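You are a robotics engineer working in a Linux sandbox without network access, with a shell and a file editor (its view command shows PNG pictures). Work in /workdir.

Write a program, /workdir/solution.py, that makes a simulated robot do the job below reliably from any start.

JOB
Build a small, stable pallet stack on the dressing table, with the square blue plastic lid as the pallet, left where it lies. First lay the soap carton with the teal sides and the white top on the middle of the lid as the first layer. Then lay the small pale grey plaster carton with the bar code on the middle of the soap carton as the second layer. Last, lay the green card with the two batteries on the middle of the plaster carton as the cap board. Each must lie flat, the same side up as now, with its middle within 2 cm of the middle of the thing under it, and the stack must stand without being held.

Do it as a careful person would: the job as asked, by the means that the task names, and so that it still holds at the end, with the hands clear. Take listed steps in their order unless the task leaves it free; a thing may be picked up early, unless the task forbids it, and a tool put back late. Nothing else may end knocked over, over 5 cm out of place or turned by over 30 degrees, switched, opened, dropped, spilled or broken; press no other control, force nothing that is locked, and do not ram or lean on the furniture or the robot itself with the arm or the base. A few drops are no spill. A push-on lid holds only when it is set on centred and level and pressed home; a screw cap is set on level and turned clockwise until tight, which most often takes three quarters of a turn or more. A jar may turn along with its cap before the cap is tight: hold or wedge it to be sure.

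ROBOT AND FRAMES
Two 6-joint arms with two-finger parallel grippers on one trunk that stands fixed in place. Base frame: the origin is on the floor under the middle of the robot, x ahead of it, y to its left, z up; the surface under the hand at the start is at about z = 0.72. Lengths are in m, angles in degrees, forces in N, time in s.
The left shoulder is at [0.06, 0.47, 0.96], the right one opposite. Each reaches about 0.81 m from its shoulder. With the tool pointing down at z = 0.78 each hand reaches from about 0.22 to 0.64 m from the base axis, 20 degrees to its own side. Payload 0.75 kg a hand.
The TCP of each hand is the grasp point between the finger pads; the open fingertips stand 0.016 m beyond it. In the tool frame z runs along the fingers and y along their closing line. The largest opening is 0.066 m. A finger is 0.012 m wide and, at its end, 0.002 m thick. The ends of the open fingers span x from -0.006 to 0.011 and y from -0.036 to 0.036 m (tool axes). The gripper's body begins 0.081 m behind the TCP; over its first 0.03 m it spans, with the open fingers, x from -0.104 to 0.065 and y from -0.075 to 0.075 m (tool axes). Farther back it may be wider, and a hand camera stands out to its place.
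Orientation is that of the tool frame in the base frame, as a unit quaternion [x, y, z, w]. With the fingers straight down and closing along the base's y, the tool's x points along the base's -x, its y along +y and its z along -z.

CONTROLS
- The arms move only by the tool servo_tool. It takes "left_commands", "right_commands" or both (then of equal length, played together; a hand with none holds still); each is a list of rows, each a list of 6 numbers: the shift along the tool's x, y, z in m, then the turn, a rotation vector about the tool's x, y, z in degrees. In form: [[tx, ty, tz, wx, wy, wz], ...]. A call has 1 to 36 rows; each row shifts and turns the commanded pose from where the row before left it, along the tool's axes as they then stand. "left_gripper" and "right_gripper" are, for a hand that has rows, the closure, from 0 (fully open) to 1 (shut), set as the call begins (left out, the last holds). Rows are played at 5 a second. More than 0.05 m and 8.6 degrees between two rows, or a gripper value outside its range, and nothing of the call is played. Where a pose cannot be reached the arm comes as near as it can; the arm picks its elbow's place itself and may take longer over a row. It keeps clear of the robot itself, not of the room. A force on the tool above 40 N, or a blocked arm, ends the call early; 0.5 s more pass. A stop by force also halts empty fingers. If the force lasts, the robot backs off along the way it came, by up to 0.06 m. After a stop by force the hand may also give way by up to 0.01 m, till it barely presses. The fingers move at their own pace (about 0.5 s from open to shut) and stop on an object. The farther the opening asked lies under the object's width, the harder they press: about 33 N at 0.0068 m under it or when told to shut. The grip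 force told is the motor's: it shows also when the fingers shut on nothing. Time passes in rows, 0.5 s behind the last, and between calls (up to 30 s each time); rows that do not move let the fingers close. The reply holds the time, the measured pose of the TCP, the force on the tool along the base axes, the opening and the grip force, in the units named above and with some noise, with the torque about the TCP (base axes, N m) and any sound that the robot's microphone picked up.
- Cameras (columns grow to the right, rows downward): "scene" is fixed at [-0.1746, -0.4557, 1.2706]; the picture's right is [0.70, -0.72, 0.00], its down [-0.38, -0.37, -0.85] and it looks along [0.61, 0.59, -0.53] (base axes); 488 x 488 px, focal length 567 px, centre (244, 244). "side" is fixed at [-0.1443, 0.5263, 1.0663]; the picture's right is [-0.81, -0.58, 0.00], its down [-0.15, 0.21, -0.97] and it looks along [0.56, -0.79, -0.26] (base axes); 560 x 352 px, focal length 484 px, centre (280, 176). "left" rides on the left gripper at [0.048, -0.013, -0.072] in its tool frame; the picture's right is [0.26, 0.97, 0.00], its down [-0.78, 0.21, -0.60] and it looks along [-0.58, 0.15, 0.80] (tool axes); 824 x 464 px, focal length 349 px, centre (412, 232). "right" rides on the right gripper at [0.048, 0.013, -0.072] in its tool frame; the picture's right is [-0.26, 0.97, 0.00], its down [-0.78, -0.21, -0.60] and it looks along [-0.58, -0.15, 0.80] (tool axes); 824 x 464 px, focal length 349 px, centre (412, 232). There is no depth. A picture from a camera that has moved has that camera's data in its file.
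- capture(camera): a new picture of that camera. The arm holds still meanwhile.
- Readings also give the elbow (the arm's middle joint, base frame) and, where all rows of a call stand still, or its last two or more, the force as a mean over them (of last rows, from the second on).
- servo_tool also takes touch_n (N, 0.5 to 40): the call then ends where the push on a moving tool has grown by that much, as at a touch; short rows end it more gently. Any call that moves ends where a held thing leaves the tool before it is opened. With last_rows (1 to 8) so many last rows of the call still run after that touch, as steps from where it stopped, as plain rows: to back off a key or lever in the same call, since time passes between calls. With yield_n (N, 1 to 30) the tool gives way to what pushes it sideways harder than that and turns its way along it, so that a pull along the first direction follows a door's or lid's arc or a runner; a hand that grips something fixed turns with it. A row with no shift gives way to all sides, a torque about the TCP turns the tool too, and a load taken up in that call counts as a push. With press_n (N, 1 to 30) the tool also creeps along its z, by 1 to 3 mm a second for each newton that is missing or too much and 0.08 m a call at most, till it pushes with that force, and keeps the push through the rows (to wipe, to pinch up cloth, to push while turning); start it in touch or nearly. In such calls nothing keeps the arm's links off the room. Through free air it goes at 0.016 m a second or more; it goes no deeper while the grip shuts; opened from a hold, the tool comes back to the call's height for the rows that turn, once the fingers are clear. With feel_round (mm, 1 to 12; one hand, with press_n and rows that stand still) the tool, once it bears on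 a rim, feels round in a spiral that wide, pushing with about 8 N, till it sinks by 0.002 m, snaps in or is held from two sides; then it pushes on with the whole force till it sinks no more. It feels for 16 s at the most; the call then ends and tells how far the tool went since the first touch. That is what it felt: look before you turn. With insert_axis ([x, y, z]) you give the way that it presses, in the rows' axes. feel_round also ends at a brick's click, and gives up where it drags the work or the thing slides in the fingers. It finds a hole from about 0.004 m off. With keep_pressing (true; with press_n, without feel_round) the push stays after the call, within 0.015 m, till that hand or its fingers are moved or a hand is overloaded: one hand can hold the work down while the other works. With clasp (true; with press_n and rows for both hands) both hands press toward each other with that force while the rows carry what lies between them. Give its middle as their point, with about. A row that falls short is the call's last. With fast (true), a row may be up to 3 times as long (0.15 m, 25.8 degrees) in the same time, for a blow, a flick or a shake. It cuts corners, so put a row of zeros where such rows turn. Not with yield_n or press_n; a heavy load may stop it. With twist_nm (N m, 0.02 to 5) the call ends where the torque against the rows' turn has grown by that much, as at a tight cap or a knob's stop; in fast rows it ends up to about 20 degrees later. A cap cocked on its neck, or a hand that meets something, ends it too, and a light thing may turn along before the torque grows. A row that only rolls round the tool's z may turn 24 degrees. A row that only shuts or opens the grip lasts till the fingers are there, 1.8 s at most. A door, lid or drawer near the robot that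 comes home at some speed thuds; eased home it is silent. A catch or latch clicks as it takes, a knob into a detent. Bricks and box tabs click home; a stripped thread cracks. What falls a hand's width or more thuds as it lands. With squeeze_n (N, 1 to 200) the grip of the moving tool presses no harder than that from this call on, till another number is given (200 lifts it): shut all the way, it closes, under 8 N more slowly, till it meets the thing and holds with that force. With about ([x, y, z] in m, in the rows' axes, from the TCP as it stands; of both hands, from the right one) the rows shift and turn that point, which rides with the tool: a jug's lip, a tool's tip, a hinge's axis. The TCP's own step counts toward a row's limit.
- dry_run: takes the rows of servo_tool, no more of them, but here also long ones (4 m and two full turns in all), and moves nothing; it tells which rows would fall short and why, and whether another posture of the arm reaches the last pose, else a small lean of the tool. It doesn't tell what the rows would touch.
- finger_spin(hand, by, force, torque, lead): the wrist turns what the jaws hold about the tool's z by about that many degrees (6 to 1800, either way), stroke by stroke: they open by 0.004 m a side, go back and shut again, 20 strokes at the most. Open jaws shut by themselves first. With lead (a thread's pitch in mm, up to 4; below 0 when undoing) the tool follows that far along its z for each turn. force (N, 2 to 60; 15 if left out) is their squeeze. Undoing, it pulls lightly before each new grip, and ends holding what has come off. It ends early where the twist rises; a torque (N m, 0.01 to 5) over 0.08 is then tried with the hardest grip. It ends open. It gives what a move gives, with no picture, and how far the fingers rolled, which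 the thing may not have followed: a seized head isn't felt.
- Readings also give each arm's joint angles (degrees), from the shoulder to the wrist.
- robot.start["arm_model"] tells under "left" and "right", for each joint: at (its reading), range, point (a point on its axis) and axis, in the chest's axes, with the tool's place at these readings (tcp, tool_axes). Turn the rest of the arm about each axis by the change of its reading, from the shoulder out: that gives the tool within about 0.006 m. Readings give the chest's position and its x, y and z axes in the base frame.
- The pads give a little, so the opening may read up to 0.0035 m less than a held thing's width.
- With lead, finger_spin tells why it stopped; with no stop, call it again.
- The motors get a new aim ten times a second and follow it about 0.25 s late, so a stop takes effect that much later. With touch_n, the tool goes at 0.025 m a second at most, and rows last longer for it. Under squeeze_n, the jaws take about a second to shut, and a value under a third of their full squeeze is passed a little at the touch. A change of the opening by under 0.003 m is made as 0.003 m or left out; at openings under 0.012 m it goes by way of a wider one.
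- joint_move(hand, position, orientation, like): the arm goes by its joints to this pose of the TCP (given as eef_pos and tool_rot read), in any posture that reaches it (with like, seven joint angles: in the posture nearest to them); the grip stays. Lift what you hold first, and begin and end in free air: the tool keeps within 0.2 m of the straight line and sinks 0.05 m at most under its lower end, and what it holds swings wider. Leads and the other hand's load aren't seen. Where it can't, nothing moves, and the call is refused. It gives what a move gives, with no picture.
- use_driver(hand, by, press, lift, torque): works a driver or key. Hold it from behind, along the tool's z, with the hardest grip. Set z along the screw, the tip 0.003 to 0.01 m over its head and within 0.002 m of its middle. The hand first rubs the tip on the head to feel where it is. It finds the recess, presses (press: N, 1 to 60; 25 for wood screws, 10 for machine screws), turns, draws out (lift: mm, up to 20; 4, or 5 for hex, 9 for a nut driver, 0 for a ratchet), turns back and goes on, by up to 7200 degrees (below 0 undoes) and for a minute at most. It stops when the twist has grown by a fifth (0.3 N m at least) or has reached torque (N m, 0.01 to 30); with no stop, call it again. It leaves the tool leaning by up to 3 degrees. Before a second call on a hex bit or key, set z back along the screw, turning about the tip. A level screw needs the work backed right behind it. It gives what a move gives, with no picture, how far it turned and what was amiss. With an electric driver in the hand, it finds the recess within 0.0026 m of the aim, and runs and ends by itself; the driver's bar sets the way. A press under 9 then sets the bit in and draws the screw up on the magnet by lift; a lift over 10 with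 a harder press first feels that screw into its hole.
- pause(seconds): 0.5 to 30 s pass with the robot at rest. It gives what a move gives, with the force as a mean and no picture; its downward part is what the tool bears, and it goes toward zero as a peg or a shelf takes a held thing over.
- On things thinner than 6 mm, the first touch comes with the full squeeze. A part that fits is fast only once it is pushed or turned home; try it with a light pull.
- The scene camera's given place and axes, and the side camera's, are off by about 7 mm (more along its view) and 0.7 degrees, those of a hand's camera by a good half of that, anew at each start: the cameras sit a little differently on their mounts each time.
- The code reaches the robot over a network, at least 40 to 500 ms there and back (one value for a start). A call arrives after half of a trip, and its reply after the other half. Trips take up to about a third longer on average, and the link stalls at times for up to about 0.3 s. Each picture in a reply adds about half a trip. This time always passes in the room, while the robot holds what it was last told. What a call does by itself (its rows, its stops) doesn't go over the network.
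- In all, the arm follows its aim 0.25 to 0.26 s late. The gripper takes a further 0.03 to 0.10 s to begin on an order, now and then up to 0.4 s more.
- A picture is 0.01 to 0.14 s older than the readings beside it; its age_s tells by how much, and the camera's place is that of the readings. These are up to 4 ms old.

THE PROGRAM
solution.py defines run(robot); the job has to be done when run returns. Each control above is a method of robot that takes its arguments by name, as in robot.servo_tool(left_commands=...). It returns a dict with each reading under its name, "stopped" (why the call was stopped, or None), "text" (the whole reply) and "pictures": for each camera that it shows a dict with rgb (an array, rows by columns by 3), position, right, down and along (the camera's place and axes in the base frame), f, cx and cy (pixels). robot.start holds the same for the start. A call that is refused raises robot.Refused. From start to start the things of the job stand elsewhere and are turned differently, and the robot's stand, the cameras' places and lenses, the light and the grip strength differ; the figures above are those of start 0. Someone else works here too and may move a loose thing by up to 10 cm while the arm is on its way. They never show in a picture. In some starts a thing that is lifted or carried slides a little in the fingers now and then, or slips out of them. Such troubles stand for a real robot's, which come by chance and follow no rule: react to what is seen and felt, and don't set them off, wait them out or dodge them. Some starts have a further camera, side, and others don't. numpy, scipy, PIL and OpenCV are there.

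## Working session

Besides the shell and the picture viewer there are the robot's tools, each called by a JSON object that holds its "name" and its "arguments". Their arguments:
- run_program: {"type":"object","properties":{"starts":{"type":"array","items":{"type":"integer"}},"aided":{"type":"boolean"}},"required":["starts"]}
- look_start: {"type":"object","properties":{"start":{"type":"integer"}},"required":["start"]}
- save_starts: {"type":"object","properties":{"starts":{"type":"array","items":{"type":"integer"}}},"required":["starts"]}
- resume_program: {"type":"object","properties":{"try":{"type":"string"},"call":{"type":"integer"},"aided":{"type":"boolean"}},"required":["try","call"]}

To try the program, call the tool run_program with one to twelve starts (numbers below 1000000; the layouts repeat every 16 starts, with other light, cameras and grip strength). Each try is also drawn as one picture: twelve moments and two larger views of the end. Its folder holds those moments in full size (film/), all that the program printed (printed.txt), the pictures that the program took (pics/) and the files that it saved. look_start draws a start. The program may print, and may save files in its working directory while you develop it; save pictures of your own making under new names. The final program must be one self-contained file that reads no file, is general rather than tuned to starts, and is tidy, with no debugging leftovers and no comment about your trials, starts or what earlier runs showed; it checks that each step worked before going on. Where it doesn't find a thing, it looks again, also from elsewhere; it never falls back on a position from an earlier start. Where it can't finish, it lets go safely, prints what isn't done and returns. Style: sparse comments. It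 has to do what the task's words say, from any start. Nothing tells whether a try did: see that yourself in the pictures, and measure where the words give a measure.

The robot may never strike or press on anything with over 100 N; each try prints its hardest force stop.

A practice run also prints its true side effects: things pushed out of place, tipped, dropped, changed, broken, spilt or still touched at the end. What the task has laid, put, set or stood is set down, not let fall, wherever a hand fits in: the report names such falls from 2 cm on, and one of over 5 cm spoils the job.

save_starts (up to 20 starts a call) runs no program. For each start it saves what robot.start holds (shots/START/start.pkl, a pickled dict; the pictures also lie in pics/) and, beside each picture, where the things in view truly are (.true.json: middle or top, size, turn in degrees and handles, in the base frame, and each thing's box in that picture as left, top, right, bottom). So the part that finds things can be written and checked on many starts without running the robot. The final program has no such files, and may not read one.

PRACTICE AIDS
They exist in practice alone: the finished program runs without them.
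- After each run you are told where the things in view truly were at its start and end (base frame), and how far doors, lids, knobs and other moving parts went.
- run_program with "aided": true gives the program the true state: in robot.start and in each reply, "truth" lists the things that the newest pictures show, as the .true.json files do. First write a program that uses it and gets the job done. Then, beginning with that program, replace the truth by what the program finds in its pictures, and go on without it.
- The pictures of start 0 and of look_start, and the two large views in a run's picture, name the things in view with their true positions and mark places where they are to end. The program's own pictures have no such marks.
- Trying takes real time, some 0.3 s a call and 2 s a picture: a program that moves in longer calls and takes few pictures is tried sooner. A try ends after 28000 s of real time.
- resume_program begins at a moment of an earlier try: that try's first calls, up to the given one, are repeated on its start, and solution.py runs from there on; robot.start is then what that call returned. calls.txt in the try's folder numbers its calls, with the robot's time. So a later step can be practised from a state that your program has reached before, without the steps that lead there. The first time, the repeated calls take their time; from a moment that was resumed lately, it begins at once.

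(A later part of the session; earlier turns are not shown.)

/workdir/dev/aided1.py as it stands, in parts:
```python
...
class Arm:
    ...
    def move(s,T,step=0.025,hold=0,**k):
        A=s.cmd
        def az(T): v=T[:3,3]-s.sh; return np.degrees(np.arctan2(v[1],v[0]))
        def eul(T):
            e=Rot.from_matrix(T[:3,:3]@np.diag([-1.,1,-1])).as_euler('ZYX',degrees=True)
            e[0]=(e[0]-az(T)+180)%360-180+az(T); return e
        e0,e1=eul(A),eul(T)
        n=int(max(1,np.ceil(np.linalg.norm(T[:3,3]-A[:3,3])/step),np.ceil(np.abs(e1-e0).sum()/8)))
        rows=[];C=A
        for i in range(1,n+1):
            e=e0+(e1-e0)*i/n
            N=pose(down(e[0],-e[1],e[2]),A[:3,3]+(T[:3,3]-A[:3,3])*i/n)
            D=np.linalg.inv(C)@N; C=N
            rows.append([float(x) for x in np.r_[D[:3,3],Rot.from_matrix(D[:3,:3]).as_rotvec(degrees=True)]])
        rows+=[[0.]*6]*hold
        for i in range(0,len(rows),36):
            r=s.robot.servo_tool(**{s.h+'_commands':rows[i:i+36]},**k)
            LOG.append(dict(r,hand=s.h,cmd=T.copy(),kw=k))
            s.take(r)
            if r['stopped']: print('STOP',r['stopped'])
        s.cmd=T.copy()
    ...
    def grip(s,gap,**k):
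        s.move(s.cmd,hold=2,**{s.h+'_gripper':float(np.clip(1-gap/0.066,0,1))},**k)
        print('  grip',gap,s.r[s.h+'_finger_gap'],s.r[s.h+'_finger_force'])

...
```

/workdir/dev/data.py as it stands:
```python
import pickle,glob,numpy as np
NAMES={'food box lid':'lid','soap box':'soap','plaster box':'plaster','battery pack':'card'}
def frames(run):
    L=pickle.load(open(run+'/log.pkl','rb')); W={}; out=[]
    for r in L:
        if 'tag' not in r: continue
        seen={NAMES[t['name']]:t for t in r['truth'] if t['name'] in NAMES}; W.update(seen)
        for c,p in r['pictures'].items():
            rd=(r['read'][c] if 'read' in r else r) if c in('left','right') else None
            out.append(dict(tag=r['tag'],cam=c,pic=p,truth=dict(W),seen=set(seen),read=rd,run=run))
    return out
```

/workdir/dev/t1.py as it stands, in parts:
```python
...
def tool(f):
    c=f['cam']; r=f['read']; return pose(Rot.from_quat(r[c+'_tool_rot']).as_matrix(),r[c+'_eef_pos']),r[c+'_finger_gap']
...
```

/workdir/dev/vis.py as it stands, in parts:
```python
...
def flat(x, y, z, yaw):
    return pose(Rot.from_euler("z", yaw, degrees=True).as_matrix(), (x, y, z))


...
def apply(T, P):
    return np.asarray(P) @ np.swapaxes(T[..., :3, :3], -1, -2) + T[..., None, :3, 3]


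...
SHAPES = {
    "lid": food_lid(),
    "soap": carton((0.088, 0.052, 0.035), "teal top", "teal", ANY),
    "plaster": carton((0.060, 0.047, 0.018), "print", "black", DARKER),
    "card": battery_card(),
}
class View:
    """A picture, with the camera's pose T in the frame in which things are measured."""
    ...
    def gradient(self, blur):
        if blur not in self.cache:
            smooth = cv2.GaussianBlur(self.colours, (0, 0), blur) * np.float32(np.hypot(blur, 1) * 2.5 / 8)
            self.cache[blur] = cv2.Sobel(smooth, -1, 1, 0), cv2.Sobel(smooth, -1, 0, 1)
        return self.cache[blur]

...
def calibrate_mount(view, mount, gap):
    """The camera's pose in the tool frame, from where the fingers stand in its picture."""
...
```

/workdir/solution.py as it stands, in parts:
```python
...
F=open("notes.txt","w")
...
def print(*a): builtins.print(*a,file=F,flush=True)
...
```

View /workdir/dev/o.png

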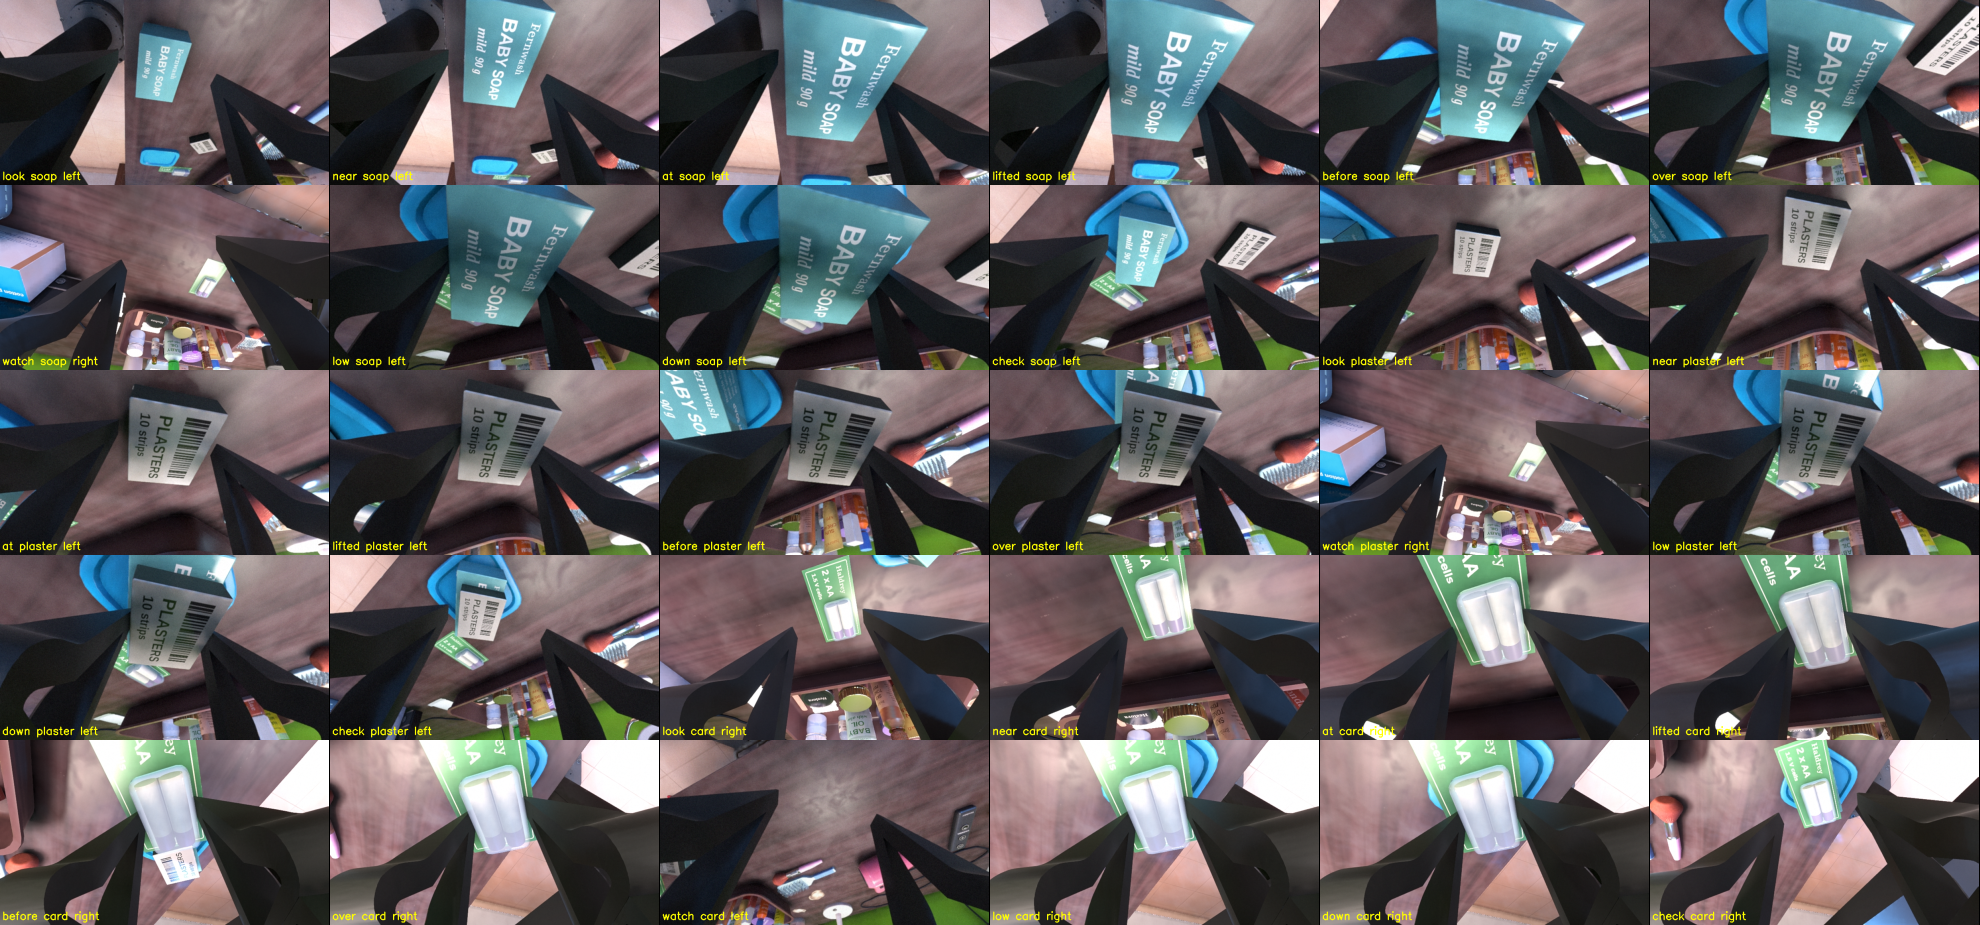

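```bash
cd /workdir; python3 - <<'E'
import pickle,numpy as np,json,glob,sys
sys.path.insert(0,'dev')
from data import NAMES
from vis import *
np.set_printoptions(precision=3,suppress=True,linewidth=160)
S=pickle.load(open('shots/3/start.pkl','rb'))
print([k for k in S]); m=S['arm_model']['left']; print({k:np.array(v) for k,v in m.items()})
import itertools
for i in range(16):
    S=pickle.load(open(f'shots/{i}/start.pkl','rb')); W={}
    for f in glob.glob(f'shots/{i}/pics/*.true.json'):
        for t in json.load(open(f))['things']:
            if t['name'] in NAMES: W[NAMES[t['name']]]=t
    def ring(k):
        t=W[k]; T=flat(*t['centre'],t['yaw']); s=SHAPES[k]; return apply(T,s.points)[:,:2]
    g={a[0]+b[0]:round(np.linalg.norm(ring(a)[:,None]-ring(b)[None],axis=2).min()*1e3) for a,b in itertools.combinations(W,2)}
    print(i,np.array(S['chest position']),np.abs(np.array(S['chest axes'])-np.eye(3)).max(),np.array(S['left_eef_pos']),np.array(S['right_eef_pos']),{k:v for k,v in g.items() if v<50})
E
```

```text
['stopped', 'text', 'time', 'left_eef_pos', 'left_tool_rot', 'left_force', 'left_ft_torque', 'left_finger_gap', 'left_finger_force', 'left_joint angles', 'left_elbow', 'right_eef_pos', 'right_tool_rot', 'right_force', 'right_ft_torque', 'right_finger_gap', 'right_finger_force', 'right_joint angles', 'right_elbow', 'chest position', 'chest axes', 'pictures', 'arm_model']
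{'at': array([52.83, 21.53,  0.  , 74.96,  0.  , 84.28, 52.71]), 'range': array([[-175.,  175.],
       [-104.,   70.],
       [   0.,    0.],
       [   2.,  178.],
       [-175.,  175.],
       [-105.,  126.],
       [-175.,  175.]]), 'point': array([[ 0.06 ,  0.47 , -0.048],
       [ 0.06 ,  0.47 ,  0.   ],
       [ 0.06 ,  0.47 ,  0.   ],
       [ 0.16 ,  0.338,  0.257],
       [ 0.28 ,  0.18 ,  0.235],
       [ 0.34 ,  0.101,  0.223],
       [ 0.339,  0.102,  0.119]]), 'axis': array([[ 0.   ,  0.   , -1.   ],
       [ 0.797,  0.604,  0.   ],
       [ 0.   ,  0.   ,  0.   ],
       [ 0.797,  0.604,  0.   ],
       [-0.6  ,  0.792,  0.113],
       [ 0.797,  0.604, -0.   ],
       [ 0.008, -0.011,  1.   ]]), 'slides': array([False, False, False, False, False, False, False]), 'tcp': array([0.339, 0.103, 0.024]), 'tool_axes': array([[-1.   ,  0.001,  0.007],
       [ 0.002,  1.   ,  0.011],
       [-0.007,  0.011, -1.   ]])}
0 [ 0.   -0.    0.96] 0.0002 [0.4   0.122 0.96 ] [ 0.366 -0.201  1.015] {'lp': 35, 'lc': 20}
1 [-0.   -0.    0.96] 0.0002 [0.39  0.151 0.927] [ 0.415 -0.23   0.938] {}
2 [-0.   -0.    0.96] 0.0002 [0.339 0.105 1.031] [ 0.418 -0.256  0.932] {}
3 [-0.    0.    0.96] 0.0 [0.339 0.103 0.984] [ 0.432 -0.233  0.983] {}
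4 [-0.   -0.    0.96] 0.0002 [0.457 0.356 0.965] [ 0.336 -0.11   0.991] {'lc': 14}
5 [-0.   -0.    0.96] 0.0 [0.343 0.09  1.035] [ 0.326 -0.137  1.019] {}
6 [0.   0.   0.96] 0.0002 [0.371 0.193 1.005] [ 0.331 -0.124  0.998] {'sp': 49, 'lc': 47}
7 [0.   0.   0.96] 0.0002 [0.378 0.179 1.002] [ 0.369 -0.196  0.987] {'lc': 38}
8 [-0.   -0.    0.96] 0.0 [0.389 0.154 0.957] [ 0.429 -0.223  0.976] {}
9 [-0.   -0.    0.96] 0.0002 [0.331 0.125 0.988] [ 0.38  -0.173  0.945] {}
10 [-0.    0.    0.96] 0.0002 [0.368 0.2   1.002] [ 0.326 -0.138  1.032] {}
11 [-0.    0.    0.96] 0.0 [0.384 0.165 0.955] [ 0.325 -0.141  1.016] {'sp': 21}
12 [-0.    0.    0.96] 0.0 [0.372 0.191 0.978] [ 0.344 -0.081  0.966] {'sp': 31}
13 [-0.    0.    0.96] 0.0002 [0.341 0.093 0.992] [ 0.46  -0.271  0.967] {}
14 [-0.    0.    0.96] 0.0 [0.432 0.262 0.938] [ 0.326 -0.14   1.009] {'sp': 37, 'lp': 30}
15 [-0.   -0.    0.96] 0.0 [0.343 0.089 1.017] [ 0.385 -0.244  0.944] {'sl': 29}
```

```bash
cd /workdir; cat > dev/t6.py <<'E'
import sys; sys.path.insert(0,'dev')
from t1 import *
import collections
for run in sorted(glob.glob('runs/00[45]_*')):
    R=collections.defaultdict(list)
    for f in frames(run):
        if not f['read'] or f['tag'].split()[0] not in('start','look','near','check','watch'): continue
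        v=View(f['pic']); T,gap=tool(f); M,q=calibrate_mount(v,inv(T)@v.T,gap); R[f['cam']].append((q,gap,*(M[:3,3]*1e3)))
    for c,r in R.items():
        r=np.array(r); med=np.median(r[:,2:],0); e=np.linalg.norm(r[:,2:]-med,axis=1)
        print(run[-2:],c[0],med.round(1),' '.join(f'{q:.2f}:{x:.1f}'+('' if g>.064 else 'n') for (q,g),x in zip(r[:,:2],e)))
E
python3 dev/t6.py
```

```text
t1 r [ 45.9  12.  -68.5] 0.94:0.1 0.96:0.3 0.95:0.2 1.00:0.3n 1.00:0.4n 0.85:0.2n
t1 l [ 50.  -16.  -73.6] 0.99:0.1 0.85:0.1 0.89:0.1 0.92:0.1 0.94:0.2 0.91:0.1 0.85:0.1 1.00:0.2
16 r [ 48.5  13.2 -70. ] 0.46:4.3 0.98:0.1 0.96:0.1 0.47:8.1 0.97:0.2 0.92:0.3 0.50:6.4 0.95:0.2n 1.00:0.2n 0.80:0.0n
16 l [ 47.7  -7.8 -71.8] 0.95:0.2 0.98:0.2 0.98:0.3 0.95:0.5
18 r [ 39.2   7.8 -64.1] 0.87:0.1 0.87:0.2 0.98:0.2 1.00:0.2 1.00:0.1 0.98:0.2 1.00:0.1 0.99:0.1 0.85:0.2n 0.56:11.3n 0.99:0.2n
18 l [ 46.3 -15.5 -70.1] 1.00:0.3 0.70:1.6 1.00:0.0 0.95:0.3 1.00:0.3 0.98:0.3 0.98:0.1
19 r [ 47.8  11.4 -71.6] 0.93:0.3 1.00:0.3 0.76:0.3 0.98:0.2 0.95:0.0 1.00:0.7 0.99:0.3 0.93:0.7 1.00:0.3n 1.00:0.3n 0.85:0.2n
19 l [ 46.3 -12.2 -62.1] 0.92:0.0 0.82:0.1 0.87:0.1 0.97:0.1 0.98:0.0 0.98:0.1 1.00:0.2 0.98:0.5 0.98:0.2
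20 r [ 47.9   8.9 -72.2] 0.97:0.2 0.98:0.1 0.63:1.0 0.95:0.4n 0.96:0.1n 0.72:0.7n
20 l [ 44.6 -14.1 -67.9] 0.93:0.2 0.83:0.1 0.88:0.1 0.84:0.1 0.91:0.1 0.96:0.1 0.91:0.1 0.98:0.3
21 r [ 45.8   7.9 -69.8] 0.95:0.1 1.00:0.2 1.00:0.1 1.00:0.2 0.94:0.8 1.00:0.2n 1.00:0.1n 0.78:0.2n
21 l [ 49.6 -14.8 -73.7] 0.96:0.2 0.96:0.2 0.88:0.2 0.94:0.0 0.89:0.1 0.97:0.2
22 r [ 46.1  10.2 -70.3] 0.91:0.3 0.94:0.2 0.95:0.3 1.00:0.3 0.99:0.2 0.84:0.2 1.00:0.4n 1.00:0.6n 0.90:0.2n 1.00:0.4n 0.99:0.1n 0.72:0.1n 0.96:0.1n 0.70:0.2n 0.98:0.1n
22 l [ 46.7 -15.1 -72.6] 0.97:0.1 1.00:0.3 1.00:0.0 1.00:0.1 1.00:0.1 0.75:0.1 0.82:0.1 0.88:0.1 1.00:0.2
24 r [ 53.7  15.5 -78.5] 0.90:0.1 0.94:0.3 0.77:0.2 0.93:0.1 0.76:0.1 0.86:0.3 0.97:0.4 0.97:0.2 0.63:0.3 0.92:0.2n 1.00:0.2n 1.00:0.2n 1.00:0.2n 0.71:0.2n 0.80:0.5n 0.70:0.4n 0.91:0.4n 0.89:0.2n
24 l [ 51.3 -13.9 -72.6] 0.95:0.2 0.98:0.1 0.99:0.1 0.96:0.3 0.97:0.2 0.91:0.2 0.95:0.2 0.95:0.2 0.93:0.7 0.97:0.2
29 r [ 49.5  12.8 -74.7] 0.65:0.2 0.92:0.2 0.97:0.2 0.65:0.1 0.89:0.1 0.92:0.1 0.97:0.1 1.00:0.3 0.87:0.2 0.79:0.1 0.74:0.3 0.86:0.0 0.77:0.1 1.00:0.4n 0.97:0.3n 1.00:0.3n 1.00:0.3n 0.75:0.1n
29 l [ 46.8 -12.9 -73.2] 0.95:0.1 0.98:0.5 0.98:0.2 0.98:0.1 0.98:0.0 0.98:0.0
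```

```bash
mkdir -p /workdir/dev/src; cd /workdir/dev/src; cat > p1_geometry.py <<'E'
"""Stacks the soap carton, the plaster carton and the battery card on the blue lid."""
import itertools
from collections import namedtuple

import cv2
import numpy as np
from numpy.linalg import inv, norm
from scipy.spatial.transform import Rotation as Rot

TABLE = 0.72
OPEN = 0.066
UP = np.array([0.0, 0.0, 1.0])
STACK = ["lid", "soap", "plaster", "card"]


# Geometry

def pose(R=np.eye(3), p=(0, 0, 0)):
    T = np.tile(np.eye(4), np.broadcast_shapes(np.shape(R)[:-2], np.shape(p)[:-1]) + (1, 1))
    T[..., :3, :3], T[..., :3, 3] = R, p
    return T


def turn(axes, *angles):
    angles = np.stack(np.broadcast_arrays(*angles), -1)
    return Rot.from_euler(axes, angles.reshape(-1, len(axes)), degrees=True).as_matrix().reshape(*angles.shape[:-1], 3, 3)


def flat(p, yaw):
    return pose(turn("Z", yaw), p)


def down(p, yaw, tilt=0, lean=0):
    """A tool pose with the fingers down, tilted forward about their closing line."""
    return pose(turn("ZYX", yaw, -np.asarray(tilt), lean) @ np.diag([-1, 1, -1]), p)


def shifted(T, offset):
    return pose(p=offset) @ T


def backed(T, distance, aside=0):
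    return T @ pose(p=(aside, 0, -distance))


def yaw_of(T):
    return np.degrees(np.arctan2(T[..., 1, 0] - T[..., 0, 1], T[..., 0, 0] + T[..., 1, 1]))


def tilt_of(T):
    return np.degrees(np.arccos(np.clip(T[2, 2], -1, 1)))


def rotation_between(A, B):
    return Rot.from_matrix(B[:3, :3] @ A[:3, :3].T).as_rotvec()


def differ(A, B, distance, angle):
    return norm(A[:3, 3] - B[:3, 3]) > distance or norm(rotation_between(A, B)) > np.radians(angle)


def nudged(T, step, point):
    """T turned about a point and shifted, by a step of (shift, rotation vector)."""
    R = Rot.from_rotvec(step[..., 3:]).as_matrix()
    return pose(R, point + step[..., :3] - R @ point) @ T


def apply(T, P):
    return np.asarray(P) @ np.swapaxes(T[..., :3, :3], -1, -2) + T[..., None, :3, 3]


def wrap(angle, period=360):
    return (angle + period / 2) % period - period / 2


def ramp(x, start, end):
    return np.clip((x - start) / (end - start), 0, 1)


def spreads(shift, depth, tilt, yaw):
    return np.array([shift, shift, depth, *np.radians([tilt, tilt, yaw])])


E
cat > p2_vision.py <<'E'
# Models of the things

# Colour change across an edge, outward, in (brightness, green - red, blue - green).
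ANY, DARKER, LIGHTER = (0, 0, 0), (-1, 0, 0), (1, 0, 0)
LESS_GREEN, LESS_BLUE = (0, -0.85, 0.5), (-0.3, -0.8, -0.5)
TO_GREEN, TO_VIOLET = (-0.5, 0.6, -0.6), (-0.6, -0.35, 0.7)


class Shape:
    """Edges and coloured patches of a thing; the origin is the middle of its underside."""

    def __init__(self, size, period=360):
        self.size, self.period = np.array(size), period
        self.height, self.radius, self.middle = size[2], norm(size[:2]) / 2, UP * size[2] / 2
        self.hull = np.array(list(itertools.product((-0.5, 0.5), (-0.5, 0.5), (0, 1)))) * size
        self.edges, self.patches = [], []

    def edge(self, points, face, other, change=ANY, weight=1.0):
        self.edges.append((points, np.gradient(points, axis=0), face, other, change, weight))

    def line(self, a, b, *style):
        count = max(3, round(norm(np.subtract(b, a)) / 0.007))
        self.edge(np.linspace(a, b, 2 * count + 1)[1::2], *style)

    def patch(self, colour, middle, u, v, weight=1.0):
        points = [middle + np.array([a, b]) @ [u, v] for a in np.linspace(-1, 1, 5) for b in np.linspace(-1, 1, 4)]
        self.patches.append((colour, np.array(points), np.cross(u, v), weight))

    def finish(self):
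        points, tangents, faces, others, change, weight = zip(*self.edges)
        self.group = np.repeat(np.arange(len(points)), [len(p) for p in points])
        self.member = np.eye(len(points), dtype=np.float32)[self.group]
        self.points, self.tangents = np.vstack(points), np.vstack(tangents)
        self.faces = np.array([faces, others], float)[:, self.group]
        self.change, self.weight = np.array(change, float), np.array(weight)[self.group]
        return self

    def centre(self, T):
        return apply(T, [self.middle])[0]

    def distance(self, T, points):
        return norm(np.maximum(abs(apply(inv(T), points) - self.middle) - self.size / 2, 0), axis=-1)


def sides(length, width):
    corners = np.array([[1, -1, 0], [1, 1, 0], [-1, 1, 0], [-1, -1, 0]]) * [length / 2, width / 2, 0]
    normals = np.array([[1, 0, 0], [0, 1, 0], [-1, 0, 0], [0, -1, 0]])
    return zip(corners, np.roll(corners, -1, 0), normals, np.roll(normals, -1, 0))


def carton(size, top, side, change):
    s, rise = Shape(size, 180), UP * size[2]
    for a, b, normal, following in sides(*size[:2]):
        s.line(a + rise, b + rise, UP, normal, change)
        s.line(a, b, normal, -UP, ANY, 0.6)
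        s.line(b, b + rise, normal, following, ANY, 0.5)
        s.patch(side, (a + b + rise) / 2, 0.42 * (b - a), 0.3 * rise, 0.7)
    s.patch(top, rise, (0.44 * size[0], 0, 0), (0, 0.42 * size[1], 0))
    return s.finish()


def food_lid():
    s = Shape((0.106, 0.106, 0.009), 90)
    for part in range(12):
        ray = turn("Z", 30 * part + np.linspace(-12, 12, 5))[:, :, 0]
        ring = ray / norm(ray, 4.8, axis=1, keepdims=True)
        out = np.cross(ring[-1] - ring[0], UP)
        s.edge(0.053 * ring + 0.008 * UP, -out, -out, LESS_BLUE)
        s.edge(0.053 * ring + 0.001 * UP, out, out, LESS_BLUE)
        s.edge(0.045 * ring + 0.008 * UP, UP, UP, LIGHTER, 0.3)
    s.patch("blue", 0.008 * UP, (0.043, 0, 0), (0, 0.043, 0))
    return s.finish()


def battery_card():
    s, board, blister = Shape((0.106, 0.056, 0.016)), 0.001 * UP, np.array([0.02, 0.003, 0])
    for inset, *style in ((0, LESS_GREEN, 1), (0.006, DARKER, 0.3), (0.008, LIGHTER, 0.3)):
        for a, b, normal, _ in sides(0.106 - inset, 0.056 - inset):
            for p, q in [(a, a + (0, 0.009, 0)), (b - (0, 0.006, 0), b)] if normal[0] > 0 else [(a, b)]:
                s.line(p + board, q + board, UP, UP, *style)
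    for side in (-1, 1):
        band, flank = blister + (0.01, side * 0.0073, 0.015), blister + (0, side * 0.0175, 0.0135)
        s.line(band - (0, 0.004, 0), band + (0, 0.004, 0), UP, UP, TO_VIOLET)
        facing, reach = (0, -side, 0.15), np.array([side * 0.021, 0, 0])
        s.line(flank + reach, flank - reach, facing, facing, TO_GREEN, 0.3)
    s.line(blister + (-0.0285, 0.012, 0.002), blister + (-0.0285, -0.012, 0.002), (-1, 0, 0), (-1, 0, 0), TO_GREEN)
    s.patch("green", board - (0.032, 0, 0), (0.018, 0, 0), (0, 0.026, 0))
    s.patch("pale", blister + (-0.007, 0, 0.012), (0.015, 0, 0), (0, 0.011, 0), 2.0)
    s.hull = np.vstack([s.hull[::2], blister + Shape((0.056, 0.033, 0.016)).hull])
    return s.finish()


SHAPES = {
    "lid": food_lid(),
    "soap": carton((0.088, 0.052, 0.035), "teal top", "teal", ANY),
    "plaster": carton((0.060, 0.047, 0.018), "print", "black", DARKER),
    "card": battery_card(),
}
MAIN_COLOUR = {"lid": "blue", "soap": "teal top", "plaster": "print", "card": "green"}


def finger_outlines(gap):
    """For each finger, in the tool frame: a point up its back, its heel, its toe, a point up its front."""
    for side in (-1, 1):
        heel, toe = np.array([[0.0083, side * (gap / 2 + 0.0018), 0.0163], [-0.0016, side * gap / 2, 0.0163]])
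        yield heel + (0.0062, side * 0.0124, -0.03), heel, toe, toe + (-0.0104, side * 0.0028, -0.03)


def hand_points(gap):
    """Points on the two fingers and on the body of the gripper, in the tool frame."""
    fingers = [[(x, side * (gap / 2 + y), 0.016 - up) for up in (0, 0.01, 0.02, 0.035, 0.05, 0.07)
                for x in (-0.006 - 0.25 * up, 0.011 + 0.15 * up) for y in (0.001, 0.003 + min(0.41 * up, 0.027))]
               for side in (-1, 1)]
    body = [(x, y, -0.078) for x in np.linspace(-0.104, 0.065, 9) for y in np.linspace(-0.075, 0.075, 7)
            if abs(x) < 0.045 or abs(y) < 0.055 - 0.3 * x]
    wrist = [(x, y, z) for x in (-0.05, 0.05) for y in (-0.05, 0.05) for z in (-0.13, -0.22)]
    return *fingers, body + wrist + [(0.055, 0, -0.064)]


# Fitting the models to pictures

CELL = 0.004
GRID = np.stack(np.meshgrid(np.arange(0.08, 0.8, CELL), np.arange(-0.68, 0.56, CELL), TABLE, indexing="ij"), -1)[:, :, 0]
WORKSPACE = (abs(GRID[..., 0] - 0.43) < 0.22) & (abs(GRID[..., 1] + 0.06) < 0.5)
Fit = namedtuple("Fit", "T information shown quality")


def camera_pose(picture):
    axes = np.transpose([picture["right"], picture["down"], picture["along"]])
    return pose(Rot.from_matrix(axes).as_matrix(), picture["position"])


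def sample(image, uv):
    return cv2.remap(image, np.ascontiguousarray(uv, np.float32), None, cv2.INTER_LINEAR)


class View:
    """A picture, with the camera's pose T in the frame in which things are measured."""

    def __init__(self, camera, picture):
        self.camera, self.T, self.f = camera, camera_pose(picture), picture["f"]
        self.centre = np.array([picture["cx"], picture["cy"]]) - 0.5
        r, g, b = np.moveaxis(picture["rgb"].astype(np.float32), 2, 0)
        self.colours = np.dstack([(r + g + b) / 3, g - r, b - g])
        self.valid = np.pad(np.ones_like(r[3:-3, 3:-3]), 3)
        self.gradients, self.classes = {}, self.classify()

    def classify(self):
        light, gr, bg = np.moveaxis(cv2.GaussianBlur(self.colours, (0, 0), 0.8), 2, 0)
        hue, strength = np.degrees(np.arctan2(bg, gr)), np.hypot(gr, bg) / (light + 40)
        tinted, grey = ramp(strength, 0.06, 0.14), ramp(strength, 0.22, 0.12)
        teal = tinted * ramp(hue, -30, -15) * ramp(hue, 42, 28)
        return {
            "blue": ramp(strength, 0.1, 0.25) * ramp(hue, -5, 10) * ramp(hue, 65, 50) * ramp(light, 50, 90),
            "teal": teal,
            "teal top": np.maximum(teal, 0.8 * grey * ramp(light, 170, 230)),
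            "green": tinted * ramp(hue, -62, -52) * ramp(hue, -12, -24),
            "pale": ramp(strength, 0.3, 0.18) * ramp(light, 80, 130),
            "print": grey * ramp(light, 70, 120),
            "black": ramp(light, 75, 45),
        }

    def across(self, blur, uv, normal):
        if blur not in self.gradients:
            smooth = cv2.GaussianBlur(self.colours, (0, 0), blur) * np.float32(np.hypot(blur, 1) * 2.5 / 8)
            self.gradients[blur] = cv2.Sobel(smooth, -1, 1, 0), cv2.Sobel(smooth, -1, 0, 1)
        gx, gy = self.gradients[blur]
        return sample(gx, uv) * normal[..., :1] + sample(gy, uv) * normal[..., 1:]

    def project(self, Q):
        return Q[..., :2] / np.maximum(Q[..., 2:], 0.005) * self.f + self.centre

    def pixels(self, points):
        return self.project(apply(inv(self.T), points))

    def pixel_size(self, point):
        return max(apply(inv(self.T), [point])[0, 2], 0.03) / self.f

    def from_above(self, image, height):
        return sample(image, self.pixels(GRID + height * UP))

    def hide(self, points, margin=4):
        Q = apply(inv(self.T), points)
        if Q[:, 2].max() > 0.02:
            hull = cv2.convexHull(np.clip(self.project(Q), -5000, 5000).astype(np.int32))
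            cv2.fillConvexPoly(self.valid, hull, 0)
            cv2.polylines(self.valid, [hull], True, 0, 2 * int(margin))

    def without(self, hulls):
        other = copy.copy(self)
        other.valid = self.valid.copy()
        for points in hulls:
            other.hide(points)
        return other


def sight_axes(view, point):
    """Turns a step along (x, y, line of sight) with a rotation vector into base axes."""
    axes, sight = np.eye(6), point - view.T[:3, 3]
    axes[:3, 2] = sight / norm(sight)
    return axes


def outline(view, shape, poses):
    """Pixels, outward normals, weights and facing of the edge samples for each pose."""
    C = (inv(view.T) @ poses).astype(np.float32)
    R = np.swapaxes(C[:, :3, :3], 1, 2)
    Q = shape.points.astype(np.float32) @ R + C[:, None, :3, 3]
    D = shape.tangents.astype(np.float32) @ R
    depth = np.maximum(Q[..., 2:], 0.005)
    along = (D[..., :2] - Q[..., :2] / depth * D[..., 2:]) / depth * view.f
    length = np.hypot(along[..., 0], along[..., 1]) + 1e-6
    eye = -(R @ C[:, :3, 3:])[..., 0]
    facing = np.maximum(*(eye @ F.T - (F * shape.points).sum(1) for F in shape.faces)) > 0
    normal = np.stack([-along[..., 1], along[..., 0]], -1) / length[..., None]
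    return view.project(Q), normal, np.sqrt(length) * shape.weight, facing


def colour_match(view, shape, poses, unseen=0.4):
    C, good, total = inv(view.T) @ poses, 1e-9, 1e-9
    for name, points, normal, weight in shape.patches:
        Q = apply(C, points)
        area = weight * np.maximum(-((C[:, :3, :3] @ normal) * Q[:, 0]).sum(1), 0) / norm(Q[:, 0], axis=1)
        uv = view.project(Q)
        seen = sample(view.valid, uv)
        good = good + area * (seen * sample(view.classes[name], uv) + unseen * (1 - seen) * 0.5).mean(1)
        total = total + area * (seen + unseen * (1 - seen)).mean(1)
    return good / total


def match(view, shape, poses, scale):
    """How well each pose fits the picture, blurred by about so many pixels."""
    uv, normal, weight, facing = outline(view, shape, poses)
    seen = facing * sample(view.valid, uv)
    blur = float(2 ** np.clip(np.round(np.log2(scale)), 0, 3))
    mean = shape.member.T @ (view.across(blur, uv, normal) * seen[..., None]) / (seen @ shape.member + 0.5)[..., None]
    step = np.where(shape.change.any(1), np.maximum((mean * shape.change).sum(2), 0), norm(mean, axis=2))
    gain = (((seen * weight) @ shape.member) * (step / (step + 20) - 0.3)).sum(1)
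    return (0.3 + gain / (facing * weight + 1e-9).sum(1)) * (0.25 + 0.75 * colour_match(view, shape, poses, 1))


def climb(view, shape, T, spread, rounds=7, count=350):
    """Cross-entropy search for the best match near T."""
    random, centre = np.random.default_rng(0), shape.centre(T)
    axes, pixel = sight_axes(view, centre), view.pixel_size(centre)
    mean, cov = np.zeros(6), np.diag(spread ** 2)
    for _ in range(rounds):
        scale = 0.45 * np.sqrt(cov[0, 0] / 2 + cov[1, 1] / 2 + 0.3 * shape.radius ** 2 * cov[5, 5]) / pixel
        steps = mean + random.standard_normal((count, 6)) @ np.linalg.cholesky(cov + 1e-14 * np.eye(6)).T
        steps[0] = mean
        score = match(view, shape, nudged(T, steps @ axes.T, centre), scale) - 0.004 * ((steps / spread) ** 2).sum(1)
        best = steps[np.argsort(-score)[:count // 12]]
        mean, cov = best[:count // 25].mean(0), 0.8 * np.cov(best.T) + 0.2 * cov
    return nudged(T, axes @ mean, centre)


def edge_offsets(view, shape, T, reach):
    """How far each edge sample lies from the edge that the picture shows, and how clear that edge is."""
    uv, normal, weight, facing = (a[0] for a in outline(view, shape, T[None]))
    offsets = np.arange(-reach, reach + 0.1, 0.25)
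    strip = uv[:, None] + offsets[:, None] * normal[:, None]
    seen = facing & (sample(view.valid, strip).min(1) > 0.5)
    slope = view.across(0.8, strip, normal[:, None]) * seen[:, None, None]
    mean = shape.member.T @ (slope * np.exp(-2 * (offsets / reach) ** 2)[:, None]).sum(1)
    way = np.where(shape.change.any(1)[:, None], shape.change, mean / (norm(mean, axis=1)[:, None] + 1e-6))
    response = (slope * way[shape.group][:, None]).sum(2)
    peak = np.clip(response.argmax(1), 1, len(offsets) - 2)
    a, b, c = (response[np.arange(len(uv)), peak + i] for i in (-1, 0, 1))
    shift = offsets[peak] + 0.25 * np.clip(0.5 * (a - c) / np.minimum(a - 2 * b + c, -1e-6), -1, 1)
    return normal, shift, seen * (b >= a) * (b >= c) * ramp(b, 4, 20), seen * weight


def shown(view, shape, poses):
    uv, _, weight, facing = outline(view, shape, poses)
    return (facing * weight * sample(view.valid, uv)).sum(1) / (facing * weight + 1e-9).sum(1)


def fit(view, shape, guess, spread, rounds=7, count=350):
    """The pose near the guess that fits the picture best, polished by least squares on its edges."""
    T = climb(view, shape, guess, spread, rounds, count)
    axes = sight_axes(view, shape.centre(guess))
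    prior = inv(axes @ np.diag((1.5 * spread) ** 2) @ axes.T)
    for reach in (3, 2.5, 2, 2, 2):
        normal, shift, clear, _ = edge_offsets(view, shape, T, reach)
        centre, step = shape.centre(T), np.zeros(6)
        probes = view.pixels(apply(nudged(T, 1e-4 * np.eye(6), centre), shape.points))
        J = ((probes - view.pixels(apply(T, shape.points))) * normal).sum(2).T / 1e-4
        pull = prior @ np.r_[shape.centre(guess) - centre, rotation_between(T, guess)]
        for _ in range(4):
            weighted = J.T * clear * shape.weight / (1 + ((shift - J @ step) / 0.7) ** 2)
            step = np.linalg.solve(weighted @ J + prior, weighted @ shift + pull)
        T = nudged(T, step, centre)
    _, shift, clear, weight = edge_offsets(view, shape, T, 3)
    slack = 0.7 + 0.0003 / view.pixel_size(centre)
    edges = (weight * np.sqrt(clear) * (abs(shift) < slack)).sum() / (weight.sum() + 1e-9)
    colour = colour_match(view, shape, T[None], 0.05)
    return Fit(T, weighted @ J, shown(view, shape, T[None])[0], (edges, float(np.mean(colour))))


def search(view, name, height, where):
    """Fits for a thing that lies level at some height, anywhere in a region of the table."""
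    shape = SHAPES[name]
    top, size = height + shape.patches[-1][1][0, 2], shape.size[1] / 2 / CELL
    found = view.from_above(view.classes[MAIN_COLOUR[name]] * view.valid, top)
    blob = cv2.GaussianBlur(found, (0, 0), 0.55 * size) - cv2.GaussianBlur(found, (0, 0), 1.3 * size)
    peaks = (blob == cv2.dilate(blob, np.ones((9, 9)))) & (blob > 0.04) & where
    span = np.linspace(-1, 1, 7) * (0.03 if name == "card" else 0.015)
    x, y, yaw = np.reshape(np.meshgrid(span, span, np.arange(0, shape.period, 12)), (3, -1))
    around, guesses = flat(np.c_[x, y, 0 * x + height], yaw), []
    for point in GRID[peaks][np.argsort(-blob[peaks])[:12]]:
        poses = shifted(around, point)
        poses = poses[np.argsort(-colour_match(view, shape, poses, 1))[:400]]
        score = match(view, shape, poses, 0.003 / view.pixel_size(point))
        guesses.append((score.max(), poses[score.argmax()]))
    guesses.sort(key=lambda guess: -guess[0])
    return [fit(view, shape, T, spreads(0.006, 0.008, 2.5, 8)) for _, T in guesses[:3]]


def fit_fingers(view, mount, gap):
    """The hand camera's pose in the tool frame, from where the fingers stand in its picture."""
    shape, view = Shape((0.05, 0.05, 0)), view.without([])
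    shape.middle, view.T = mount[:3, 3] + 0.001 * mount[:3, 2], mount
    for (back, heel, toe, front), order in zip(finger_outlines(gap), (-1, 1)):
        for a, b, count in ((back, heel, 12), ((heel[0], *toe[1:]), toe, 6), (toe, front, 12)):
            shape.edge(np.linspace(a, b, count + 2)[1:-1][::order], -UP, -UP, LIGHTER)
    found = fit(view, shape.finish(), np.eye(4), spreads(0.004, 0.005, 0.2, 0.2), 10, 600)
    return inv(found.T) @ mount, found.quality[0]


E
sed -i 's/^import itertools$/import copy\nimport itertools/' p1_geometry.py
cat > p3_arm.py <<'E'
# Arms

# How far each joint's command has to lead it, going down and going up, in degrees.
LEAD = np.array([[-0.18, -1.95, -0.4, -0.2, -0.4, -0.25], [0.17, 0.63, 0.6, 0.2, 0.1, 0.2]])
SMALLEST_STEP = np.array([0.06, 0.06, 0.1, 0.15, 0.15, 0.3])


class Arm:
    """Kinematics and motion of one arm. Its poses are those that the motors read."""

    def __init__(self, robot, name):
        self.robot, self.name, self.side = robot, name, 1 if name == "left" else -1
        model = robot.start["arm_model"][name]
        points = np.array(model["point"])
        self.shoulder = points[1] + robot.start["chest position"]
        self.links = norm(np.diff([*points[1::2], model["tcp"]], axis=0), axis=1)
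        self.lead = LEAD.copy()
        self.take(robot.start)
        self.sent = self.aimed = self.joints(self.T)

    def take(self, reply):
        self.T = pose(Rot.from_quat(reply[self.name + "_tool_rot"]).as_matrix(), reply[self.name + "_eef_pos"])
        self.gap = reply[self.name + "_finger_gap"]

    def wrist(self, T):
        return T[..., :3, 3] - self.links[2] * T[..., :3, 2] - self.shoulder

    def joints(self, T):
        (upper, fore, _), (x, y, z) = self.links, np.moveaxis(self.wrist(T), -1, 0)
        reach = np.clip(norm([x, y, z], axis=0), 0.1, upper + fore - 0.009)
        shoulder = np.arccos(np.clip(z / reach, -1, 1)) - np.arccos((upper ** 2 + reach ** 2 - fore ** 2) / (2 * upper * reach))
        elbow = np.arccos((reach ** 2 - upper ** 2 - fore ** 2) / (2 * upper * fore))
        waist, shoulder, elbow = np.degrees([np.arctan2(y, x), shoulder, elbow])
        R = np.swapaxes(turn("ZY", waist, shoulder + elbow), -1, -2) @ T[..., :3, :3]
        twist, pitch, roll = np.degrees([np.arctan2(R[..., 1, 2], R[..., 0, 2]), np.arccos(np.clip(R[..., 2, 2], -1, 1)),
                                         np.arctan2(R[..., 2, 1], -R[..., 2, 0])])
        return np.stack([waist, shoulder, elbow, twist, pitch, roll], -1)

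    def chain(self, q):
        """The poses of the elbow, the wrist and the tool."""
        upper, fore = turn("ZY", q[0], [q[1], q[1] + q[2]])
        elbow = pose(upper, self.shoulder + self.links[0] * upper[:, 2])
        wrist = pose(fore, elbow[:3, 3] + self.links[1] * fore[:, 2])
        return elbow, wrist, backed(wrist @ pose(turn("ZYZ", *q[3:])), -self.links[2])

    def axes(self, T):
        _, wrist, tool = self.chain(self.joints(T))
        bend = np.cross(wrist[:3, 2], tool[:3, 2])
        return np.array([UP, wrist[:3, 1], wrist[:3, 2], bend / norm(bend), tool[:3, 2]]).T

    def strain(self, T):
        """Grows towards the limits of the arm and is infinite beyond them."""
        _, shoulder, _, _, pitch, roll = np.moveaxis(self.joints(T), -1, 0)
        reach = norm(self.wrist(T), axis=-1) - self.links[:2].sum()
        near = np.array([ramp(reach, -0.05, -0.018), ramp(reach, -0.36, -0.41), ramp(shoulder, 68, 78),
                         ramp(pitch, 40, 25), ramp(pitch, 105, 120), ramp(abs(roll), 90, 163)])
        return np.where(near.max(0) < 1, (near ** 2).sum(0), np.inf)

    def path(self, A, B, step=0.02):
        """Poses along a straight line, turning the way that the wrist can."""
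        ends = []
        for T in (A, B):
            yaw, pitch, lean = Rot.from_matrix(T[:3, :3] @ np.diag([-1, 1, -1])).as_euler("ZYX", degrees=True)
            waist = self.joints(T)[0]
            ends.append([*T[:3, 3], waist + wrap(yaw - waist), -pitch, lean])
        change = np.diff(ends, axis=0)[0]
        between = np.linspace(*ends, int(max(norm(change[:3]) / step, abs(change[3:]).max() / 5)) + 2)[1:]
        return down(between[:, :3], *between[:, 3:].T)

    def play(self, aims, **options):
        """Sends joint aims as rows. Returns whether all of them were played."""
        rows, last = [], self.chain(self.sent)[2]
        for start, end in zip([self.sent, *aims], aims):
            for q in np.linspace(start, end, int(abs(end - start) @ [0.3, 0.3, 0.2, 0.13, 0.13, 0.13]) + 2)[1:]:
                step = inv(last) @ self.chain(q)[2]
                rows.append([*step[:3, 3].tolist(), *Rot.from_matrix(step[:3, :3]).as_rotvec(degrees=True).tolist()])
                last = last @ step
        for first in range(0, len(rows), 36):
            reply = self.robot.servo_tool(**{self.name + "_commands": rows[first:first + 36]}, **options)
            self.take(reply)
            if reply["stopped"]:
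                self.sent = self.aimed = self.joints(self.T)
                return False
        self.sent = aims[-1]
        return True

    def follow(self, poses, free=True):
        """Moves through poses, leading each joint by its friction, which is learnt in free air."""
        q, aims, way = self.joints(self.T) if free else self.aimed, [self.sent], np.full(6, -1)
        for target in np.clip(self.joints(poses), (-170, -80, 0, -170, 10, -171), (170, 80, 160, 170, 124, 171)):
            moving = abs(target - q) > SMALLEST_STEP
            way, q = np.where(moving, target > q, way), np.where(moving, target, q)
            aims.append(np.where(moving, target + self.lead[way, range(6)], aims[-1]))
        self.aimed = q
        if not self.play(aims[1:]):
            return False
        if free:
            lead = self.sent - self.joints(self.T)
            self.lead = np.where(way == [[0], [1]], np.clip(lead, LEAD - 1.2, LEAD + 1.2), self.lead)
        return True

    def go(self, *stops, step=0.02):
        return self.follow(np.vstack([self.path(A, B, step) for A, B in zip([self.T, *stops], stops)]))

    def settle(self, T, tolerance=0.0012, step=0.012):
        for _ in range(4):
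            if not self.go(T, step=step):
                return False
            if not differ(self.T, T, tolerance, 1.5):
                break
        return not differ(self.T, T, 0.005, 4)

    def relax(self):
        self.play([self.joints(self.T) + self.lead.mean(0)])

    def grip(self, gap, **options):
        self.play([self.sent] * 2, **{self.name + "_gripper": float(1 - gap / OPEN)}, **options)


E
cd /workdir; cat > dev/t7.py <<'E'
import sys,pickle,glob,numpy as np,time
exec(''.join(open(f'dev/src/{f}').read() for f in('p1_geometry.py','p2_vision.py','p3_arm.py')))
class R: start=pickle.load(open('shots/3/start.pkl','rb'))
a=Arm(R,'left'); print(a.links,a.joints(a.T),R.start['left_joint angles']); print(abs(a.chain(a.joints(a.T))[2]-a.T).max())
T=down([.4,0,.75],-70,25,5); print(a.joints(T),abs(a.chain(a.joints(T))[2]-T).max(),a.strain(T)); p=a.path(a.T,T); print(p.shape,abs(p[-1]-T).max(),a.strain(p))
v=View('left',R.start['pictures']['left']); t=time.time(); print(fit_fingers(v,inv(a.T)@v.T,a.gap),time.time()-t)
v=View('scene',R.start['pictures']['scene'])
for k in SHAPES:
    t=time.time(); print(k,[(f.T[:3,3].round(3),round(f.shown,2),np.round(f.quality,2)) for f in search(v,k,0,WORKSPACE)],time.time()-t)
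E
python3 dev/t7.py
```

```text
[0.30585855 0.29992576 0.19971667] [-5.28288634e+01  3.27799950e+01  6.37391275e+01 -1.84217275e-02
  8.42143824e+01 -5.27122975e+01] [52.8, 21.5, 0.0, 75.0, 0.0, 84.3, 52.7]
4.440892098500626e-16
[-53.39157523  58.70098851  70.28167312  -4.86733656  25.7163759
  19.41131096] 5.551115123125783e-16 0.9067640776070082
(14, 4, 4) 2.220446049250313e-16 [0.         0.         0.         0.         0.         0.
 0.         0.         0.         0.         0.03301174 0.22160408
 0.53669795 0.90676408]
(array([[ 0.25438102, -0.77394785, -0.5799095 ,  0.04717323],
       [ 0.96710165,  0.20491712,  0.15074274, -0.01374104],
       [ 0.00216637, -0.59917752,  0.80061327, -0.07460623],
       [ 0.        ,  0.        ,  0.        ,  1.        ]]), np.float64(0.966605570274967)) 0.11574172973632812
lid [(array([ 0.41 , -0.19 ,  0.717]), np.float64(1.0), array([0.87, 1.  ])), (array([0.661, 0.02 , 0.717]), np.float64(0.43), array([0.51, 0.18])), (array([0.276, 0.146, 0.711]), np.float64(1.0), array([0.36, 0.35]))] 0.22794604301452637
soap [(array([0.305, 0.155, 0.722]), np.float64(1.0), array([0.98, 0.99])), (array([0.305, 0.155, 0.722]), np.float64(1.0), array([0.98, 0.99])), (array([ 0.403, -0.183,  0.721]), np.float64(1.0), array([0.28, 0.93]))] 0.27479004859924316
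plaster [(array([0.46 , 0.04 , 0.718]), np.float64(1.0), array([0.96, 0.97])), (array([ 0.231, -0.293,  0.72 ]), np.float64(1.0), array([0.49, 0.8 ])), (array([ 0.258, -0.066,  0.72 ]), np.float64(1.0), array([0.26, 0.75]))] 0.2570457458496094
card [(array([ 0.345, -0.35 ,  0.727]), np.float64(1.0), array([0.76, 0.98])), (array([ 0.345, -0.35 ,  0.727]), np.float64(1.0), array([0.76, 0.98]))] 0.13828659057617188
```

```bash
cd /workdir; wc -l dev/src/*; python3 dev/t7.py | tail -4
```

```text
   84 dev/src/p1_geometry.py
  329 dev/src/p2_vision.py
  119 dev/src/p3_arm.py
  532 total
lid [(array([ 0.41 , -0.19 ,  0.717]), np.float64(1.0), array([0.87, 1.  ])), (array([0.661, 0.02 , 0.717]), np.float64(0.43), array([0.51, 0.18])), (array([0.276, 0.146, 0.711]), np.float64(1.0), array([0.36, 0.35]))] 0.21212530136108398
soap [(array([0.305, 0.155, 0.722]), np.float64(1.0), array([0.98, 0.99])), (array([0.305, 0.155, 0.722]), np.float64(1.0), array([0.98, 0.99])), (array([ 0.403, -0.183,  0.721]), np.float64(1.0), array([0.28, 0.93]))] 0.23447966575622559
plaster [(array([0.46 , 0.04 , 0.718]), np.float64(1.0), array([0.96, 0.97])), (array([ 0.231, -0.293,  0.72 ]), np.float64(1.0), array([0.49, 0.8 ])), (array([ 0.258, -0.066,  0.72 ]), np.float64(1.0), array([0.26, 0.75]))] 0.20984292030334473
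card [(array([ 0.345, -0.35 ,  0.727]), np.float64(1.0), array([0.76, 0.98])), (array([ 0.345, -0.35 ,  0.727]), np.float64(1.0), array([0.76, 0.98]))] 0.120330810546875
```

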